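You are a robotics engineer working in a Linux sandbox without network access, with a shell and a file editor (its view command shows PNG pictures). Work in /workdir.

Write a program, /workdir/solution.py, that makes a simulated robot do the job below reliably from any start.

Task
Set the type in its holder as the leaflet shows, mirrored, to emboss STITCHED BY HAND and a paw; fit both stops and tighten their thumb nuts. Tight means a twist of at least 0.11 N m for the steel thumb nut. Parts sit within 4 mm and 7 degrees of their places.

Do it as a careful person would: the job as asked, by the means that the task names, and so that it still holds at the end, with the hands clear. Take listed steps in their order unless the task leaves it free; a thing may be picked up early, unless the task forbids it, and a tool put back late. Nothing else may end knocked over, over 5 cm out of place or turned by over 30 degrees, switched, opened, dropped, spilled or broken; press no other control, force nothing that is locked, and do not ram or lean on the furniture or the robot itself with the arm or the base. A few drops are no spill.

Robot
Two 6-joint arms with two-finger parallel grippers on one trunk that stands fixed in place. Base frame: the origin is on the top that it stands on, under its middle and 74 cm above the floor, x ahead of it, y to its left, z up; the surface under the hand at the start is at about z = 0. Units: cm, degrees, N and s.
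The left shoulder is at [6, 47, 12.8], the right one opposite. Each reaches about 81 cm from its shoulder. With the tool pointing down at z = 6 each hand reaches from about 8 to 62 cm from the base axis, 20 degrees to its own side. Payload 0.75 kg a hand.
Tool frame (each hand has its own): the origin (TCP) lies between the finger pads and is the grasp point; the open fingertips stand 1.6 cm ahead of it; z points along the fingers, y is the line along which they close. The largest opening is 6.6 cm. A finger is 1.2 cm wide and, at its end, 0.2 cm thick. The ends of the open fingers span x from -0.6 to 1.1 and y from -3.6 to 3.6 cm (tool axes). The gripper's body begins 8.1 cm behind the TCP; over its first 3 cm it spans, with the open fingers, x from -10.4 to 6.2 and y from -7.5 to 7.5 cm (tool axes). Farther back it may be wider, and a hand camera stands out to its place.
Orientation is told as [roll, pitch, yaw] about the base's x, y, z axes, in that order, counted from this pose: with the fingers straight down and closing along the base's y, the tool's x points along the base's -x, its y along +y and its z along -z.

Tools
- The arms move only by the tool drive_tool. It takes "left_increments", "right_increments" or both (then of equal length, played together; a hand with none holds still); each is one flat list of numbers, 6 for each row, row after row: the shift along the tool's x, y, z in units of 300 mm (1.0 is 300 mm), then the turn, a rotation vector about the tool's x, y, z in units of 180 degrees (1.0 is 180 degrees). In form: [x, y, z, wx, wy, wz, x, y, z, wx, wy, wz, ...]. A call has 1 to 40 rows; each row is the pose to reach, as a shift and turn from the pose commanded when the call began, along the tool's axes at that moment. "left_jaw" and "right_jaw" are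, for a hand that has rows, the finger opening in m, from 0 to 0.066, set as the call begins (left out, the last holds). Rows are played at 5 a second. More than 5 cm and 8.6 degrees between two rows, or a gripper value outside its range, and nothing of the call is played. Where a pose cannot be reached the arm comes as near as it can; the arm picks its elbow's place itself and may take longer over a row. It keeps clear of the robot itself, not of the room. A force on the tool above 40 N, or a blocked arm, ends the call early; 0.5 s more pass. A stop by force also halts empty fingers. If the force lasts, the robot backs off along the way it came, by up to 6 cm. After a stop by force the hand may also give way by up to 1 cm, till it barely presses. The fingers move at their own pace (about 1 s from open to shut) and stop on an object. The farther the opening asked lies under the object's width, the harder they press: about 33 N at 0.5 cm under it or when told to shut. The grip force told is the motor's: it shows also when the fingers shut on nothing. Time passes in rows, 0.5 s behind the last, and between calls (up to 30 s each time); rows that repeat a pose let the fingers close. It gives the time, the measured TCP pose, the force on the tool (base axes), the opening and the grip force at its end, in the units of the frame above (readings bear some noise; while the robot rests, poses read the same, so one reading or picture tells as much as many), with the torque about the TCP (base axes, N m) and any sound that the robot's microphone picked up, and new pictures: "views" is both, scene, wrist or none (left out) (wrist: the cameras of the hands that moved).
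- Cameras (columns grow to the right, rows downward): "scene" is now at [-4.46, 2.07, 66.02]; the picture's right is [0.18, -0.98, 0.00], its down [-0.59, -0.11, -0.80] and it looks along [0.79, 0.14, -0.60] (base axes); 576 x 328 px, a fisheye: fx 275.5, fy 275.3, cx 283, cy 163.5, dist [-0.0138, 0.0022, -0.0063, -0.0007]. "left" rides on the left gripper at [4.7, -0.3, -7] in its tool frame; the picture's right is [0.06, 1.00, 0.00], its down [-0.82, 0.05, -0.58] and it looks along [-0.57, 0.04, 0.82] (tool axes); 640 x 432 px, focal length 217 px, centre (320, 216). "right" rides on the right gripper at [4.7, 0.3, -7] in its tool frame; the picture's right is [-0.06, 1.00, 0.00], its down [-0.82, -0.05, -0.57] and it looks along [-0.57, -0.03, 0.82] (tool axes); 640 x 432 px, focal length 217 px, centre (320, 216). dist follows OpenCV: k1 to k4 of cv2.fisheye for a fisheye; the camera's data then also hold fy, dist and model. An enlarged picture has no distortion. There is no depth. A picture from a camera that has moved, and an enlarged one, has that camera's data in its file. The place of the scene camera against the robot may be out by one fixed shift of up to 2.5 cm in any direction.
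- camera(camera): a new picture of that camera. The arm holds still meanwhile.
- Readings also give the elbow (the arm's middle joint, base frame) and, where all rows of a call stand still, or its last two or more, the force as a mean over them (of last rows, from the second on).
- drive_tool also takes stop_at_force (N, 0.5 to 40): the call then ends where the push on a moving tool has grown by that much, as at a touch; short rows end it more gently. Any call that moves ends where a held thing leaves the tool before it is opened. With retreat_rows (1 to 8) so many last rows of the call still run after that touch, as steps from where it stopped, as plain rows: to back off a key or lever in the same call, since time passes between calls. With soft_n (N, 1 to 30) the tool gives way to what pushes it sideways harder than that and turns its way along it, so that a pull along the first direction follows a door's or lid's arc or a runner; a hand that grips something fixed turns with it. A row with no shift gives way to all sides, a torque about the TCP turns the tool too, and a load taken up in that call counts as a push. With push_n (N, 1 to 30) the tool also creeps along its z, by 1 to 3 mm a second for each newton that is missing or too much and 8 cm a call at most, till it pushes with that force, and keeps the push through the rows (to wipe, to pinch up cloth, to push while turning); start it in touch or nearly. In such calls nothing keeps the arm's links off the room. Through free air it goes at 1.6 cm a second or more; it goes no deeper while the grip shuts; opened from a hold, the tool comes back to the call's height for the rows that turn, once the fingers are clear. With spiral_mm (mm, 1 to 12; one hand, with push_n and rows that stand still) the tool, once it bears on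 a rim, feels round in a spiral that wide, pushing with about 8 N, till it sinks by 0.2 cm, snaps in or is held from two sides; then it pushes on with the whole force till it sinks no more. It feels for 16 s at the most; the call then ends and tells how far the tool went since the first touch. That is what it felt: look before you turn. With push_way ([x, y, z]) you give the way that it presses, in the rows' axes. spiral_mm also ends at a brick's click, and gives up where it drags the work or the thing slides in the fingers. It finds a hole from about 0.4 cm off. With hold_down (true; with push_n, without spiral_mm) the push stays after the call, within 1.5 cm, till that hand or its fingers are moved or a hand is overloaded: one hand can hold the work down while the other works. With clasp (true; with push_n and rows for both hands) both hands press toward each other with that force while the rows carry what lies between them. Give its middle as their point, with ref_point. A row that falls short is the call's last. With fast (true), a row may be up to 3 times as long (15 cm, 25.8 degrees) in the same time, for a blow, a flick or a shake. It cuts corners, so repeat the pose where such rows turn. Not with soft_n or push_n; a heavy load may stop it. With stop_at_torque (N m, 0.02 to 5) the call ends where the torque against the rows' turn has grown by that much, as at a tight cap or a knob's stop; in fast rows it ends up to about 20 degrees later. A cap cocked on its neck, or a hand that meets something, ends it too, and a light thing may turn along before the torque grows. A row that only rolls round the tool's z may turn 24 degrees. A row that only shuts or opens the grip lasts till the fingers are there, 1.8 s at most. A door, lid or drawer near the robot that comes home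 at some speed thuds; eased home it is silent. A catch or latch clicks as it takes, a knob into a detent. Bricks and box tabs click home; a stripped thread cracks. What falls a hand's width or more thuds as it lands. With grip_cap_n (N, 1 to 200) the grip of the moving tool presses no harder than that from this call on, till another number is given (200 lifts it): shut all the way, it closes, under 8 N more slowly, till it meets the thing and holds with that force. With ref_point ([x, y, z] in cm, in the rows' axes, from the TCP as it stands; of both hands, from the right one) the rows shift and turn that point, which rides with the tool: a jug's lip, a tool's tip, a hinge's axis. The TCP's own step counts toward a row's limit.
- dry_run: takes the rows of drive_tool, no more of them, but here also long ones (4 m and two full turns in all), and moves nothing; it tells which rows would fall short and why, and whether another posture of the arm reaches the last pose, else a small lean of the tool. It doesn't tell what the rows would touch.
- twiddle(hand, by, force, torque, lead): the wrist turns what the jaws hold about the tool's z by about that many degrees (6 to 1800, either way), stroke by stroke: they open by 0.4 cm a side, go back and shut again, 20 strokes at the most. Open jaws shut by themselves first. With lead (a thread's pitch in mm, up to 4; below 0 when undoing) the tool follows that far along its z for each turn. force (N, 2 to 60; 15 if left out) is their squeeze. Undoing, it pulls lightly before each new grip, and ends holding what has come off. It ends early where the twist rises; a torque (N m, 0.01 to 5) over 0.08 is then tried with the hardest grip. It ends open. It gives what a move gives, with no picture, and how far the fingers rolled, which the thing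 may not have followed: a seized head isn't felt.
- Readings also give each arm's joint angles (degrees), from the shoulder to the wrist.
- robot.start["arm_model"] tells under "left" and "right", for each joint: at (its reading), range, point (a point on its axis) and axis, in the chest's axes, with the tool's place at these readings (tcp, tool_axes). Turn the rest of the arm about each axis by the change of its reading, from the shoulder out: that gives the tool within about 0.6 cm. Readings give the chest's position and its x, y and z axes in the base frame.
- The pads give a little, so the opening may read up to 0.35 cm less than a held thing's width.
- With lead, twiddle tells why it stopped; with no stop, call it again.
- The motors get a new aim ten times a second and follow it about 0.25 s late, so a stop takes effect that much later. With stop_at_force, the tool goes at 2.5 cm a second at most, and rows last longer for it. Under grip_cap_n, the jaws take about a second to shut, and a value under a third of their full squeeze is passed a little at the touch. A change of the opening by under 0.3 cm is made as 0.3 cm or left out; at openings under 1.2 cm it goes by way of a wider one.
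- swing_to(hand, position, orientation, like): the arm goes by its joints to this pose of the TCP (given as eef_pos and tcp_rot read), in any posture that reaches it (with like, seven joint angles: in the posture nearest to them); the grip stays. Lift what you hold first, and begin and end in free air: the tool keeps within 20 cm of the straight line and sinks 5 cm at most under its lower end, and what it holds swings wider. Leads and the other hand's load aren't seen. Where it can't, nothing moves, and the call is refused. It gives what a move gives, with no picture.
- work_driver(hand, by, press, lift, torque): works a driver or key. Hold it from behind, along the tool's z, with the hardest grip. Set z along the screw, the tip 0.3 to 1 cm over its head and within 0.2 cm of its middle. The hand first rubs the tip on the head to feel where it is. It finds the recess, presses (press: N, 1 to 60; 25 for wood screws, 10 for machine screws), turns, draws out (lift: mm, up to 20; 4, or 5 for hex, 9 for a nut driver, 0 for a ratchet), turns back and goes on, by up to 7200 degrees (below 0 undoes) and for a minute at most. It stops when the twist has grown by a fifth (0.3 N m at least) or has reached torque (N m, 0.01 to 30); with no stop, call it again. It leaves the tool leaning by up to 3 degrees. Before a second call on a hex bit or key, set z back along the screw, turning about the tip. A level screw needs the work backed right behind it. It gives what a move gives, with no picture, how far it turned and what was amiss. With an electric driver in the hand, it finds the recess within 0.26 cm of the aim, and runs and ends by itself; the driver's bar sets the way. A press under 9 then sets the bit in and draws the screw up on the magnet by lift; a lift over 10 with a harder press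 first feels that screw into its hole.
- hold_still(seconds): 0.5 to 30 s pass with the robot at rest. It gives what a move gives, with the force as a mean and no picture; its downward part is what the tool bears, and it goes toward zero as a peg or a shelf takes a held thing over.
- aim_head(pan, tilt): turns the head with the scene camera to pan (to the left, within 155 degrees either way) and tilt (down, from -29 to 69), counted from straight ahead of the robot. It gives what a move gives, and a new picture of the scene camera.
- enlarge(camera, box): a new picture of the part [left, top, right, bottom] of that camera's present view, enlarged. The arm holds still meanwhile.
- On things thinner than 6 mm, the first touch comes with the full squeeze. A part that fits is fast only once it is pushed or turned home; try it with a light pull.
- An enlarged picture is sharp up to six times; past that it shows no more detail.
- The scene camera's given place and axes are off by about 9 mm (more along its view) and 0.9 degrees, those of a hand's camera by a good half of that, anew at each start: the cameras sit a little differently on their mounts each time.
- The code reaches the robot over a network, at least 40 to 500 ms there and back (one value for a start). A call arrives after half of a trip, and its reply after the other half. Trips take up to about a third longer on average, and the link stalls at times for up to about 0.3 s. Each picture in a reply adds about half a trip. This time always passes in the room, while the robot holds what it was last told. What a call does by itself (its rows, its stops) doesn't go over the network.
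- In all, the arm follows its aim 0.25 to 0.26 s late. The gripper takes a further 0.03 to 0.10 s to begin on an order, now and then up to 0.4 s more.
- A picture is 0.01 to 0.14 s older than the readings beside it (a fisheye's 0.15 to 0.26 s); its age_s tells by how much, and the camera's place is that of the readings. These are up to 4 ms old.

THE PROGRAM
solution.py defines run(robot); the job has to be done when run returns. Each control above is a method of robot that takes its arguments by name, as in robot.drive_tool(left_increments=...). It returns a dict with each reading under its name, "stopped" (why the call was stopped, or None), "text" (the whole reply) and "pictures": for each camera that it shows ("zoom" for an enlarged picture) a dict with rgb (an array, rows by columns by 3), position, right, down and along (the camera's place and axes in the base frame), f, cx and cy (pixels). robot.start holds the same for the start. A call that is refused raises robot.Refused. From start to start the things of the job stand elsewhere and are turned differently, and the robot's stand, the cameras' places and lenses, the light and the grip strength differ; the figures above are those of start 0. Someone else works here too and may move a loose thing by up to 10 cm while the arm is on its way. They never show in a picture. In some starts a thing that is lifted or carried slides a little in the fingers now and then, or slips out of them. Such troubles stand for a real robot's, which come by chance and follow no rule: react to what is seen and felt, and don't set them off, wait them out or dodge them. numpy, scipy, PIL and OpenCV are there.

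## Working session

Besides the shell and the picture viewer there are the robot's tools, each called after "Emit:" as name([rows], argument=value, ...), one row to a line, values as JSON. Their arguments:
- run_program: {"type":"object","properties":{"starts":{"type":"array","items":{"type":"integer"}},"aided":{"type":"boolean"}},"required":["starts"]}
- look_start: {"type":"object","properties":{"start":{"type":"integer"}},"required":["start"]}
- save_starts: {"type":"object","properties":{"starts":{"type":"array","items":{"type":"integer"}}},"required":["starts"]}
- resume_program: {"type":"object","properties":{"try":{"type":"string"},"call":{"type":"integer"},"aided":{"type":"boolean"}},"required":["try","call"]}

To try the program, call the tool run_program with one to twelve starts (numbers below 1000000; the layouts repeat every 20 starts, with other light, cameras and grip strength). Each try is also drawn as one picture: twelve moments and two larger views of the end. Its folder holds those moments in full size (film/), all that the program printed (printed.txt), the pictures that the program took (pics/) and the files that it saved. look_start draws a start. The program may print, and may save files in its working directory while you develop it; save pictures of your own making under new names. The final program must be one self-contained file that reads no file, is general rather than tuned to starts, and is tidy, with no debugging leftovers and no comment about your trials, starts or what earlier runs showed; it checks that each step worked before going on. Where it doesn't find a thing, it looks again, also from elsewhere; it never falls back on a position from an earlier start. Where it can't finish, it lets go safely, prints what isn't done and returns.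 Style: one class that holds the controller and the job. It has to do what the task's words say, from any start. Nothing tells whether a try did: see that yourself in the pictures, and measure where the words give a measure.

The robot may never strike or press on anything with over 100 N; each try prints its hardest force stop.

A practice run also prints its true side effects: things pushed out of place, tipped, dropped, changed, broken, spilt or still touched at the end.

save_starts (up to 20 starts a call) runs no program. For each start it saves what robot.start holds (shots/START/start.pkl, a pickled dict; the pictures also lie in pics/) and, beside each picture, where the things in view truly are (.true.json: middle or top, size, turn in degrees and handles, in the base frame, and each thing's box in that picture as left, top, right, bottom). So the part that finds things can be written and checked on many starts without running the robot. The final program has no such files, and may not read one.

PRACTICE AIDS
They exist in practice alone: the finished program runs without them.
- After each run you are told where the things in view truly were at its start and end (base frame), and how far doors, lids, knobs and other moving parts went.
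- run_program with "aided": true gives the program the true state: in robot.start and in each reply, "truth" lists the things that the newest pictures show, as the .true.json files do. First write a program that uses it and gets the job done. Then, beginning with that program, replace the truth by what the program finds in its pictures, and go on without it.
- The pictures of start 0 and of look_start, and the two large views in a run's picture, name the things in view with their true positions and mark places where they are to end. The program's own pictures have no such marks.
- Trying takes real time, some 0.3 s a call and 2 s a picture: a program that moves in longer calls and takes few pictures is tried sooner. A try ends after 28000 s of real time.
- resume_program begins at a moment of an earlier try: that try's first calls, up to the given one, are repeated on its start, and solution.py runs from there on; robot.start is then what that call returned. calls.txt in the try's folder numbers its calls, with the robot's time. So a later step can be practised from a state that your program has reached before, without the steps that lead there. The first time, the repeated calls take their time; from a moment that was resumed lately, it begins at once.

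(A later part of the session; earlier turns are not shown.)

```bash
cd /workdir; cat src/g_handle.py; cat dev/harness.py
```

```text
    # ------------------------------------------------------------ going and looking

    def park(self, arm):
        goal = shift(26, 38 * arm.side, 22) @ DOWN
        if distance(self.tool(arm)[:, 3], goal[:, 3]) > 3 or self.tool(arm)[2, 3] < 18:
            self.travel(arm, goal)

    def travel(self, arm, goal, jaw=None):
        """Go to a pose at a safe height, turning clear of the leaflet, the trunk and the other arm."""
        if arm is not self.busy:
            self.park(self.busy)
            self.busy = arm
        high = [self.above(arm, self.tool(arm)), self.above(arm, goal)]
        inner = [shift(np.clip(end[0, 3], 19, 41) - end[0, 3]) @ end for end in high]
        if np.linalg.norm(untwist(inverse(high[0]) @ high[1])[3:]) < .3:
            inner = []
        path = [self.tool(arm)]
        for step in [high[0], *inner, high[1]]:
            new = all(abs(step - end).max() > .2 for end in (path[-1], goal))
            if new and (step is high[0] or self.posture(arm, step) is not None):
                path.append(step)
        self.move(arm, *path[1:], goal, jaw=jaw)

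    def visit(self, point, height):
        """Bring the nearer arm's camera over a point, each time from a slightly different side."""
        arm = self.nearer_arm(point)
        self.travel(arm, self.overlook(arm, point, height, self.random.uniform(-20, 20), 2), 6.6)
        return arm

    def look_round(self, point):
        """Search the surroundings of a point for parts that have fallen or been moved."""
        point = np.r_[point[:2], 1]
        arm = self.visit(point, 27)
        self.leads += self.scan(arm, self.close_up(arm, point, 32), point, 16)

    def inspect(self, point, known=None):
        """Look at a point and its neighbours from near by; return the part that lies there, or None."""
        arm = self.visit(point, 15)
        part = self.examine(arm, point)
        if part is None and known is not None:
            found = self.refit(arm, known, known.pose)
            part = Record(**{**vars(known), 'pose': found.pose}) if found.cover > .6 else None
        if part is not None:
            self.note(part)
        self.forget(known)
        self.scan(arm, self.close_up(arm, point, 22), point, 7)
        if part is None:
            return None
        part = min(self.parts, key=lambda other: distance(centre(other), centre(part)))
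        if part.kind == 'space':
            find_foot(self.close_up(arm, centre(part), 4), part, self.covers(arm, centre(part)))
        elif part.kind in PLAIN:
            if known is not None and known.kind in GLYPHS:
                turns = [part.pose @ spun(part.kind, 'x', angle) for angle in range(0, 360, 90)]
                part.pose = max(turns, key=lambda where: where[:3, 2] @ known.pose[:3, 2])
            self.find_face(arm, part)
        part.pose = grounded(part)
        return part

    def search_holder(self):
        """Look over the holder from three sides for a stray nut, whose steel does not stand out there."""
        middle = carry(self.holder, (-3, 0, 2))
        for arm, back in ((self.nearer_arm(middle), 2), *product(self.arms, [12])):
            self.travel(arm, self.overlook(arm, middle, 16, self.random.uniform(-20, 20), back), 6.6)
            self.see_holder(arm)
            for point in carry(self.holder, box((STUD, -2, 2.5, 7), (2.2, -2.2), (2.4,))):
                found = nut_by_edges(self.close_up(arm, point, 7), point, self.in_hand(arm) + self.nuts())
                if found is not None:
                    self.note(Record(kind='nut', pose=found.pose, rests=False, score=found.cover))
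                    return

    def refit(self, arm, part, guess):
        """Measure anew the pose of a loose part that is known to within some mm."""
        return fit(self.close_up(arm, centre(part), 6), PARTS[part.kind], guess,
                   spread(.3, .2, 1 if part.rests else 4, 4, guess), self.covers(arm, centre(part)), .6, 60)

    def find_face(self, arm, part):
        """Look at a lying piece of type from its sides until its letter shows."""
        turns = [part.pose @ spun(part.kind, 'x', angle) for angle in (0, 180, 90, 270)]
        turns = [where for where in turns if lean(where) > 35]
        unseen = []
        for where in sorted(turns, key=lambda where: lean(where) > 125):
            yaw = np.degrees(np.arctan2(-where[1, 2], -where[0, 2]))
            hands = [shift(*centre(part)[:2], CRUISE) @ turn('z', yaw + aside) @ shift(-8) @ DOWN
                     for aside in (0, 20, -20)]
            hands = [hand for hand in hands if self.reaches(arm, hand) and self.clearance(hand, 6.6) > 1]
            if lean(where) > 125 or not hands:
                unseen.append(where)
                continue
            self.travel(arm, hands[0])
            letter = read_side(self.close_up(arm, centre(part), 6), where, self.covers(arm, centre(part)))
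            if letter is not None:
                part.kind, part.pose, part.score = letter.kind, letter.pose, letter.score
                return
        part.pose = unseen[0] if unseen else part.pose

    def see_load(self, arm):
        """Measure how the load sits in the fingers."""
        hand, load = self.tool(arm), arm.load
        shape, guess = PARTS[load.kind], hand @ inverse(load.grip)
        if not self.holds(arm):
            raise RuntimeError('the %s has slipped out of the fingers' % load.kind)
        view = self.close_up(arm, carry(guess, shape.middle), shape.size.max() + 2)
        lever = np.kron(np.eye(2), load.grip[:3, :3])
        lever[:3, 3:] = np.cross(carry(load.grip, (.25, 0, TIP)), load.grip[:3, :3].T).T
        covers = self.in_hand(arm)[:1] + around(self.pieces() + [(HOLDER, self.holder)], guess[:, 3], 4)
        for doubt in (1, 3):
            prior = lever @ np.diag([.2 * doubt, .05, .2 * doubt, .02, .06 * doubt, .01]) ** 2 @ lever.T
            found = fit(view, shape, guess, prior, covers, .35 * doubt, 40 * doubt)
            if found.cover > .5:
                load.grip = inverse(found.pose) @ hand
                return
        raise RuntimeError('the %s is not to be seen in the fingers' % load.kind)

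    def see_holder(self, arm):
        """Measure where the holder is for this arm in its present posture."""
        covers = self.in_hand(arm) + around(self.pieces(), self.holder[:, 3], 12)
        found = fit(self.picture(arm), self.lettered(), level(self.holder), spread(.25, .25, .8, 1),
                    covers, .5, 60)
        if found.cover < .4:
            raise RuntimeError('the holder is not where it was')
        self.holder = found.pose

    def see_fitted(self, arm, place):
        """Measure how a part sits in the holder: its offset from its place, or None if it is not seen."""
        self.see_holder(arm)
        shape, guess, prior = PARTS[place.kind], place.pose, spread(.2, .1, 1.5, 2)
        if place.kind == 'nut':
            guess, prior = shift(z=(place.found - guess)[2, 3]) @ guess, spread(.04, .3, 1, 1)
        point = carry(self.holder @ guess, shape.middle)
        found = fit(self.close_up(arm, point, shape.size.max() + 3), shape, self.holder @ guess, prior,
                    self.covers(arm, point), .5, 60)
        if found.cover < .45:
            return None
        place.found = inverse(self.holder) @ found.pose
        return inverse(place.pose) @ place.found

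    # ------------------------------------------------------------ handling

    @staticmethod
    def holds(arm):
        return arm.load is not None and arm.gap > girth(arm.load.kind, arm.load.grip) - .55

    def fetch(self, part, plan):
        """Take a part, aiming anew from just above it, and see how it sits in the fingers."""
        arm = plan.arm
        self.travel(arm, shift(z=3.2) @ plan.pose @ plan.grip, max(plan.opening, 4.2))
        found = self.refit(arm, part, plan.pose)
        self.forget(part)
        if found.cover < .45:
            raise RuntimeError('the %s is not where it was' % part.kind)
        hand = (level(found.pose, found.pose[2, 3]) if lean(plan.pose) < 4 else found.pose) @ plan.grip
        self.failed_grips.append(hand)
        self.move(arm, shift(z=2.4) @ hand, jaw=plan.opening)
        self.move(arm, hand, pace=1.2)
        if self.settle(arm, hand, (.15, .15, .2))[2] > .5:
            raise RuntimeError('the fingers do not get down round the %s' % part.kind)
        self.set_jaw(arm, 0)
        if not -.55 < arm.gap - girth(part.kind, plan.grip) < .3:
            raise RuntimeError('the fingers did not close on the %s' % part.kind)
        self.failed_grips.pop()
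        arm.load = Record(kind=part.kind, grip=plan.grip, origin=hand)
        self.move(arm, self.above(arm, hand), pace=2.5)
        self.see_load(arm)

    def let_go(self, arm):
        """Open the fingers a little and rise; return the pose in which the load was left."""
        hand = self.tool(arm)
        load, arm.load = arm.load, None
        self.set_jaw(arm, arm.gap + .9)
        self.move(arm, self.above(arm, hand), pace=2)
        return hand @ inverse(load.grip)

    def set_aside(self, arm, goal):
        """Set the load down on the bench."""
        kind = arm.load.kind
        self.travel(arm, shift(z=2.5) @ goal @ arm.load.grip)
        self.see_load(arm)
        self.move(arm, shift(z=.8) @ goal @ arm.load.grip, pace=1.5)
        self.move(arm, goal @ arm.load.grip, pace=.5, touching=True)
        self.note(Record(kind=kind, pose=self.let_go(arm), rests=True, score=1.))

    def put_back(self, arm):
        """Return the load to where it was taken."""
        origin = arm.load.origin
        self.travel(arm, shift(z=1.2) @ origin)
        self.move(arm, shift(z=.1) @ origin, pace=.5, touching=True)
        self.let_go(arm)

    def over(self, arm, place, *offset):
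        """The pose of the hand that holds the load at this offset from its place."""
        return self.holder @ place.pose @ shift(*offset) @ arm.load.grip

    def gauge(self, arm, place):
        """Measure the load and the holder; return how far the load is from its place."""
        self.see_load(arm)
        self.see_holder(arm)
        return (inverse(self.holder @ place.pose) @ self.tool(arm) @ inverse(arm.load.grip))[:3, 3]

    def insert(self, arm, place, aside, rim, stages):
        """Line the load up over a rim and lower it in, anew for as long as it catches.

        Each stage is a height to aim for and a height that the load has to get below.
        """
        def sinks(aim, limit):
            for lower in (0, .25):
                self.move(arm, self.over(arm, place, x, y, aim - lower), pace=.35, touching=True)
                off = self.gauge(arm, place)
                if not limit < off[2] < rim - .2:
                    break
            return off[2] < limit and (place.kind != 'nut' or np.hypot(*off[:2]) < .18)

        play = .25 if place.kind in WIDTHS else .06
        for attempt in range(6):
            x, y = self.random.normal((aside, 0), .02 * attempt)
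            self.travel(arm, self.over(arm, place, x, y, rim + 2.8))
            for step, height in enumerate((1.8, .5, .5, .5, .5)):
                miss = self.gauge(arm, place) - (x, y, 0)
                if step > 1 and abs(miss[0]) < play and abs(miss[1]) < .06:
                    break
                self.move(arm, self.over(arm, place, x, y, rim + height), pace=1.2)
            if all(sinks(*stage) for stage in stages):
                return
        raise RuntimeError('the %s does not go into its place' % place.kind)

    def set_type(self, arm, place):
        """Lower a piece of type into its channel and slide it up to its neighbour."""
        self.insert(arm, place, -.45, RAIL_TOP - BED, [(.03, .38)])
        for beyond in (.08, .2, .35, .5):
            self.move(arm, self.over(arm, place, beyond, 0, .03), pace=.2, touching=True)
            if self.gauge(arm, place)[0] > -.12:
                break
        self.leave(arm, place)

    def set_stop(self, arm, place):
        """Thread a stop on its stud."""
        self.insert(arm, place, -.02, STUD_TOP - BED, [(1.35, 1.65), (.03, .4)])
        self.leave(arm, place)

    def leave(self, arm, place):
        """Let go of a part in its place and check that it stays there."""
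        self.let_go(arm)
        place.found = place.pose
        if not self.seated(arm, place, .25):
            self.reopen(place)
            raise RuntimeError('the %s does not sit in its place' % place.kind)
        place.found, place.done = place.pose, True

    def seated(self, arm, place, gap):
        """Whether a part is seen in its place, with no more than this gap to its neighbour."""
        offset = self.see_fitted(arm, place)
        return (offset is not None and offset[0, 3] > -gap and abs(offset[:3, 3]).max() < .4
                and lean(offset) < 6 and (place.kind == 'nut' or abs(heading(offset)) < 6))

    def reopen(self, place):
        """Count a part in the holder as loose again, and those that follow it in its row."""
        for other in self.places:
            x, y = (other.pose - place.pose)[:2, 3]
            if other.found is not None and x <= 0 and y == 0:
                self.parts.append(Record(kind=other.kind, pose=self.holder @ other.found, rests=True, score=1.))
                other.found, other.done = None, False

    def set_nut(self, arm, place):
        """Put a nut on its stud and give it a first turn."""
        grips = [twin @ arm.load.grip for twin in twins('nut')]
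        postures = [self.posture(arm, self.holder @ place.pose @ grip, .8) for grip in grips]
        arm.load.grip = grips[np.argmin([np.inf if q is None else arm.sense * q[5] for q in postures])]
        self.insert(arm, place, 0, STUD_TOP - BED - STOP_TOP, [(.5, .81)])
        self.roll(arm, 2 * ROLL)
        place.found = inverse(self.holder) @ self.let_go(arm)

    def tighten(self, place):
        """Turn a started nut down stroke by stroke, until it sits and has taken a twist well over TIGHT."""
        point = carry(self.holder, place.pose[:3, 3])
        arm = self.nearer_arm(point)
        hand = self.tool(arm)
        if arm is not self.busy or distance(hand[:, 3], point) > 1 or hand[2, 3] < CRUISE - 2:
            self.travel(arm, self.above(arm, shift(*point) @ DOWN), 3.2)
        self.roll(arm, -2 * ROLL)
        friction, slips, idle = np.mean([self.roll(arm, 3) for _ in range(8)]), 0, []
        for _ in range(16):
            height = self.grip_nut(arm, place)
            if len(idle) > 4 and max(idle[-5:]) - height < .2:
                return self.take_off(arm, place, height < .3)
            taken = self.stroke(arm, friction, carry(self.holder @ place.pose, (0, 0, TIP + .12))[2])
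            idle = idle + [height] if taken < .6 * TIGHT else []
            if taken > .6 * TIGHT and height > .42:
                self.roll(arm, -2 * ROLL)
            elif taken > .6 * TIGHT:
                place.twist, slips = max(place.twist, taken), slips + 1
            place.done = place.twist > 1.35 * TIGHT or slips > (2 if place.twist > TIGHT else 4)
            self.slacken(arm)
            self.set_jaw(arm, 3.2)
            self.move(arm, shift(z=1.5) @ self.tool(arm), pace=2)
            if place.done:
                return None
        raise RuntimeError('the nut does not get tight')

    def take_off(self, arm, place, inverted):
        """Lay aside a nut that spins without catching; one that has slid down the stud is the wrong way up."""
        part = Record(kind='nut', pose=self.holder @ place.found @ spun('nut', 'x', 180 * inverted))
        grip = inverse(part.pose) @ self.tool(arm)
        goal = self.put_down(arm, part, grip, resting_poses('nut')[-1 if inverted else 0], self.free_spots(part))
        if goal is None:
            raise RuntimeError('there is no room to lay the nut aside')
        arm.load, place.found = Record(kind='nut', grip=grip, origin=goal @ grip), None
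        self.move(arm, self.above(arm, self.tool(arm)), pace=.8)
        self.set_aside(arm, goal)
        raise RuntimeError('the nut does not catch on its stud')

    def grip_nut(self, arm, place):
        """Wind the raised hand back and take the nut on its axis; return the nut's height over its seat."""
        self.roll(arm, -2 * ROLL)
        offset = self.see_fitted(arm, place)
        if offset is None:
            raise RuntimeError('the nut is not to be seen on its stud')
        height = max(offset[2, 3], 0)
        hand = (shift(*carry(self.holder @ place.pose, (0, 0, height + .45 + TIP)))
                @ level(pose(self.tool(arm)[:3, :3]) @ DOWN) @ DOWN @ shift(-.2 if place.twist else -.05))
        self.move(arm, shift(z=1.5) @ hand, hand, pace=1.2, jaw=3.2)
        self.settle(arm, hand, (.08, .08, .15))
        self.set_jaw(arm, 0)
        if not 1.5 < arm.gap < 2.3:
            raise RuntimeError('the fingers did not close on the nut')
        self.slacken(arm, .9)
        return height

    def stroke(self, arm, friction, floor):
        """Turn the nut in steps, in small ones where it resists; return the most twist that it took."""
        gap, twists, most = arm.gap, [0., 0.], 0.
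        while (arm.sense * arm.aim[5] < ROLL - 1 and len(twists) < 32 and arm.gap > gap - .07
               and self.tool(arm)[2, 3] > floor and most < 1.7 * TIGHT
               and np.count_nonzero(np.array(twists) > .6 * TIGHT) < 8):
            twists.append(self.roll(arm, 3 if max(twists[-3:]) > .6 * TIGHT else 22) - friction)
            most = max(most, np.mean(twists[-3:]))
        return most

    def workable(self, holder, spare):
        """Whether the arms reach all open places with this much to spare, and have room to turn the nuts."""
        wrists = [carry(raised(holder @ place.pose @ setting_grips(place.kind)[0]), (0, 0, -WRIST))
                  for place in self.places if not place.done]
        sweep = np.vstack([carry(holder, ring(STUD, y, 13, 11.5)) for y, _ in ROWS])
        return depth(*self.furniture[0], sweep) > 0 and all(
            np.linalg.norm(wrist - self.nearer_arm(wrist).points[1]) < STRETCH - spare for wrist in wrists)

    def draw_holder(self):
        """Draw the holder a little nearer by its middle rail."""
        self.draws += 1
        others = self.furniture + [(PARTS[part.kind], part.pose) for part in self.parts]
        steps = sorted(product(np.arange(-6, 6.1, .5), np.arange(-6, 6.1, .5), (0, 8, -8)),
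                       key=lambda step: np.linalg.norm(np.divide(step, (1, 1, 5))))
        goals = (shift(x, y) @ level(self.holder) @ turn('z', yaw) for x, y, yaw in steps)
        goal = next((goal for goal in goals if self.workable(goal, 1.5) and all(
            separation(HOLDER, goal, *other) > .4 for other in around(others, goal[:, 3], 11))), None)
        grips = [shift(x, 0, BED + .25 + TIP) @ turn('z', yaw) @ DOWN
                 for x in (0, 2, -2, 4, 6, -3.8) for yaw in (0, 180)]
        for grip, arm in product(grips, self.arms) if goal is not None else ():
            if (self.reaches(arm, self.holder @ grip) and self.reaches(arm, goal @ grip)
                    and self.clearance(self.holder @ grip, 3.4) > .1):
                self.travel(arm, raised(self.holder @ grip), 3.6)
                self.see_holder(arm)
                self.move(arm, self.holder @ grip, pace=1.2)
                self.set_jaw(arm, 0)
                self.move(arm, goal @ grip, pace=.4, touching=True)
                self.holder = level(self.tool(arm) @ inverse(grip))
                self.slacken(arm)
                self.set_jaw(arm, 3.4)
                self.move(arm, self.above(arm, self.tool(arm)), pace=2)
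                self.spot_holder(arm)
                return

import pickle, time, traceback, sys, glob
np.set_printoptions(precision=2, suppress=True, linewidth=200)
class Proxy:
    def __init__(s, robot): s.r = robot; s.start = robot.start; s.n = 0; s.clock = 0; s.Refused = robot.Refused; s.last = robot.start; s.seen = None
    def __getattr__(s, name):
        def call(**kw):
            s.n += 1
            r = getattr(s.r, name)(**kw); s.clock = r.get('clock', s.clock)
            if 'left_force' in r: s.last = r
            if r.get('stopped'): say('STOP', name, r['stopped'][:90])
            if 'sound' in r['text'] or 'heard' in r['text']: say('SOUND', [l for l in r['text'].split('\n') if 'sound' in l or 'heard' in l])
            s.seen = r.get('truth')
            return r
        return call
D = None
def say(*a, loud=False):
    line = '%4d %5.0f ' % (D.robot.n, D.robot.clock) + ' '.join(str(x) for x in a)
    open('trace.txt', 'a').write(line + '\n')
    if loud: sys.stdout.write(line[:100] + '\n')
def print(*a): say(*a, loud=True)
def p6(m):
    v = untwist(m); return np.r_[v[:3], np.degrees(v[3:])]
NAMED = {**PARTS, 'holder': HOLDER, 'leaflet': LEAFLET, 'board': BOARD}
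def named(shape): return next((k for k, v in NAMED.items() if v is shape), 'holder' if len(shape.hulls) == 7 else 'fingers')
_fit, _recognise = fit, recognise
def fit(view, shape, guess, prior, covers=(), reach=.4, tries=24):
    f = _fit(view, shape, guess, prior, covers, reach, tries)
    if hasattr(view, 'entry') and named(shape) not in ('fingers', 'board'):
        view.entry['fits'].append((named(shape), guess, f.pose, f.cover))
        view.entry.update(covers=[(named(k), w) for k, w in covers], prior=prior)
    D.lastfit = f; return f
def recognise(view, point, grounds, covers):
    r = _recognise(view, point, grounds, covers)
    view.entry.update(point=point, grounds=grounds, covers=[(named(k), w) for k, w in covers], best=r and dict(r.__dict__), fits=[]); return r
class Dev(Typesetter):
    def __init__(s, robot):
        global D; D = s
        s.log = []; s.chunk = 0; s.robot = Proxy(robot)
        if OPT.get('resume'):
            run, call = OPT['resume']
            s.__dict__.update(pickle.load(open(glob.glob('/workdir/runs/' + run)[0] + '/state_%d.pkl' % call, 'rb'))); s.robot.n = call
            s.furniture = [(NAMED[k], w) for k, w in s.furniture]
        else: super().__init__(s.robot)
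    def prepare(s):
        if OPT.get('resume'): return
        super().prepare(); say('parts', ' '.join('%s:%.2f%s' % (p.kind, p.score, '' if lean(p.pose) < 5 else '@%d' % lean(p.pose)) for p in s.parts), 'leads', len(s.leads))
        only = OPT.get('only')
        if isinstance(only, dict): only = next((v for k, v in only.items() if distance(k, s.holder[:, 3]) < .7), None)
        if only:
            for i, p in enumerate(s.places): p.done = i not in only
    def advance(s, place):
        d = {k: v for k, v in s.__dict__.items() if k not in ('log', 'chunk', 'robot', 'sightings', 'lastfit')}
        d['furniture'] = [(named(k), w) for k, w in s.furniture]; d['sightings'] = []
        pickle.dump(d, open('state_%d.pkl' % s.robot.n, 'wb')); say('== advance', place.kind)
        if len(s.log) > 100: s.dump()
        super().advance(place)
    def picture(s, arm, middle=None, zoom=1.):
        v = super().picture(arm, middle, zoom); fr = sys._getframe(1); tags = []
        while len(tags) < 3:
            if fr.f_code.co_name not in ('close_up', 'picture', '<listcomp>', *tags): tags.append(fr.f_code.co_name)
            fr = fr.f_back
        v.entry = dict(tag=tags[0], by=tags[1], n=s.robot.n, jpg=cv2.imencode('.jpg', v.rgb, [1, 93])[1], f=v.f, centre=v.centre, camera=v.camera, arm=arm.name, cast=arm.cast, read=arm.read, gap=arm.gap, tool=s.tool(arm), fits=[], truth=s.robot.seen, holder=s.holder, load=arm.load and dict(arm.load.__dict__))
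        s.log.append(v.entry); return v
    def move(s, arm, *goals, **kw):
        m = dict(n=s.robot.n, arm=arm.name, first=arm.read + arm.zero, aim0=arm.aim + arm.zero, way0=arm.way, bias=arm.bias.copy(), slack=arm.slack, kw=kw, goal=s.posture(arm, goals[-1]), count=len(goals), load=arm.load is not None)
        super().move(arm, *goals, **kw); m.update(last=arm.read + arm.zero, aim=arm.aim + arm.zero, way=arm.way, miss=(s.tool(arm) - goals[-1])[:3, 3], by=sys._getframe(1).f_code.co_name)
        with open('moves.pkl', 'ab') as f: pickle.dump(m, f)
        miss = (s.tool(arm) - goals[-1])[:3, 3]
        if kw.get('touching') and abs(miss).max() > .35: say('  touch: miss', miss, 'F', s.robot.last[arm.name + '_force'])
    def settle(s, arm, goal, within):
        n, first = s.robot.n, (s.tool(arm) - goal)[:3, 3]; miss = super().settle(arm, goal, within)
        if s.robot.n > n: say('  settle', s.robot.n - n, first, miss)
        return miss
    def examine(s, arm, point):
        p = super().examine(arm, point); s.log[-1].update(result=p and dict(p.__dict__))
        say('  examine', point, p and '%s %.2f lean %d rests %d %s' % (p.kind, p.score, lean(p.pose), p.rests, centre(p))); return p
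    def inspect(s, point, known=None):
        p = super().inspect(point, known); say(' inspect', known.kind if known else point, '->', p and '%s %.2f lean %d %s' % (p.kind, p.score, lean(p.pose), centre(p))); return p
    def plan(s, part, place):
        t = time.process_time(); p = super().plan(part, place)
        say(' plan', p.arm.name, 'tilt %.0f' % (180 - lean(p.pose @ p.grip)), 'room %.2f open %.1f' % (p.room, p.opening), 'goal', None if p.goal is None else '%s lean %d' % (p.goal[:3, 3], lean(p.goal)), 'cpu %.1f' % (time.process_time() - t)); return p
    def see_load(s, arm):
        g = arm.load.grip; super().see_load(arm); d = p6(g @ inverse(arm.load.grip))
        if abs(d[:3]).max() > .15 or abs(d[3:]).max() > 2.5 or s.lastfit.cover < .6: say('  load', d, 'c%.2f gap %.2f' % (s.lastfit.cover, arm.gap))
    def see_holder(s, arm):
        h = s.holder; super().see_holder(arm); d = p6(inverse(h) @ s.holder)
        if abs(d[:3]).max() > .3 or abs(d[3:]).max() > 1.2 or s.lastfit.cover < .5: say('  holder', d, 'c%.2f' % s.lastfit.cover, 'z %.2f lean %.1f' % (s.holder[2, 3], lean(s.holder)))
    def see_fitted(s, arm, place):
        o = super().see_fitted(arm, place); say(' fitted', place.kind, None if o is None else p6(o), 'c%.2f' % s.lastfit.cover); return o
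    def roll(s, arm, degrees):
        t = super().roll(arm, degrees); s.rolls = getattr(s, 'rolls', []) + [(degrees, t, arm.gap)]; return t
    def stroke(s, arm, friction, floor):
        s.rolls = []; a = s.tool(arm)
        try: r = super().stroke(arm, friction, floor); return r
        finally: say('  stroke %.3f' % locals().get('r', -1), 'fr %.3f grip %.0f' % (friction, s.robot.last[arm.name + '_finger_force']), 'gap %.2f' % arm.gap, a[:3, 3], 'over %.2f' % (a[2, 3] - floor), (s.tool(arm) - a)[:3, 3], ' '.join('%s%d' % ('.' * (d < 5), round(100 * t)) for d, t, g in s.rolls))
    def persist(s, step, times=3):
        def logged():
            try: step()
            except (ValueError, IndexError, cv2.error): say(traceback.format_exc()); raise
        return super().persist(logged, times)
    def take_off(s, arm, place, inverted):
        say('take_off', inverted); super().take_off(arm, place, inverted)
    def draw_holder(s):
        h = s.holder; super().draw_holder(); say('drawn', (s.holder - h)[:2, 3], round(heading(s.holder) - heading(h), 1))
    def gauge(s, arm, place):
        o = super().gauge(arm, place); say('  gauge', place.kind, o); return o
    def spot_holder(s, arm):
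        h = s.holder; super().spot_holder(arm); say('  spot', s.holder[:2, 3], round(heading(s.holder)), '' if h is None else p6(inverse(h) @ s.holder))
    def review(s):
        w = super().review(); say('review wrong', [p.kind for p in w]); return w
    def search_holder(s):
        super().search_holder(); say('search_holder', [(centre(p), round(lean(p.pose))) for p in s.parts])
    def look_round(s, point):
        super().look_round(point); say(' look_round', point, 'leads', len(s.leads))
    def dump(s):
        pickle.dump(s.log, open('log_%02d.pkl' % s.chunk, 'wb')); s.chunk += 1; s.log = []
    def lettered(s):
        return HOLDER if OPT.get('only') else super().lettered()
    def run(s):
        if OPT.get('probe'): exec(open('/workdir/dev/probe.py').read(), {**globals(), 's': s})
        else: super().run()
def run(robot):
    t0 = time.time(); d = Dev(robot)
    try: d.run()
    except Exception: say(traceback.format_exc()); sys.stdout.write(traceback.format_exc()[-600:])
    finally: d.dump(); say('real', round(time.time() - t0), 'cpu', round(time.process_time()), 'done', sum(p.done for p in d.places), 'twist %.2f %.2f' % (d.places[-2].twist, d.places[-1].twist), loud=True)
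```

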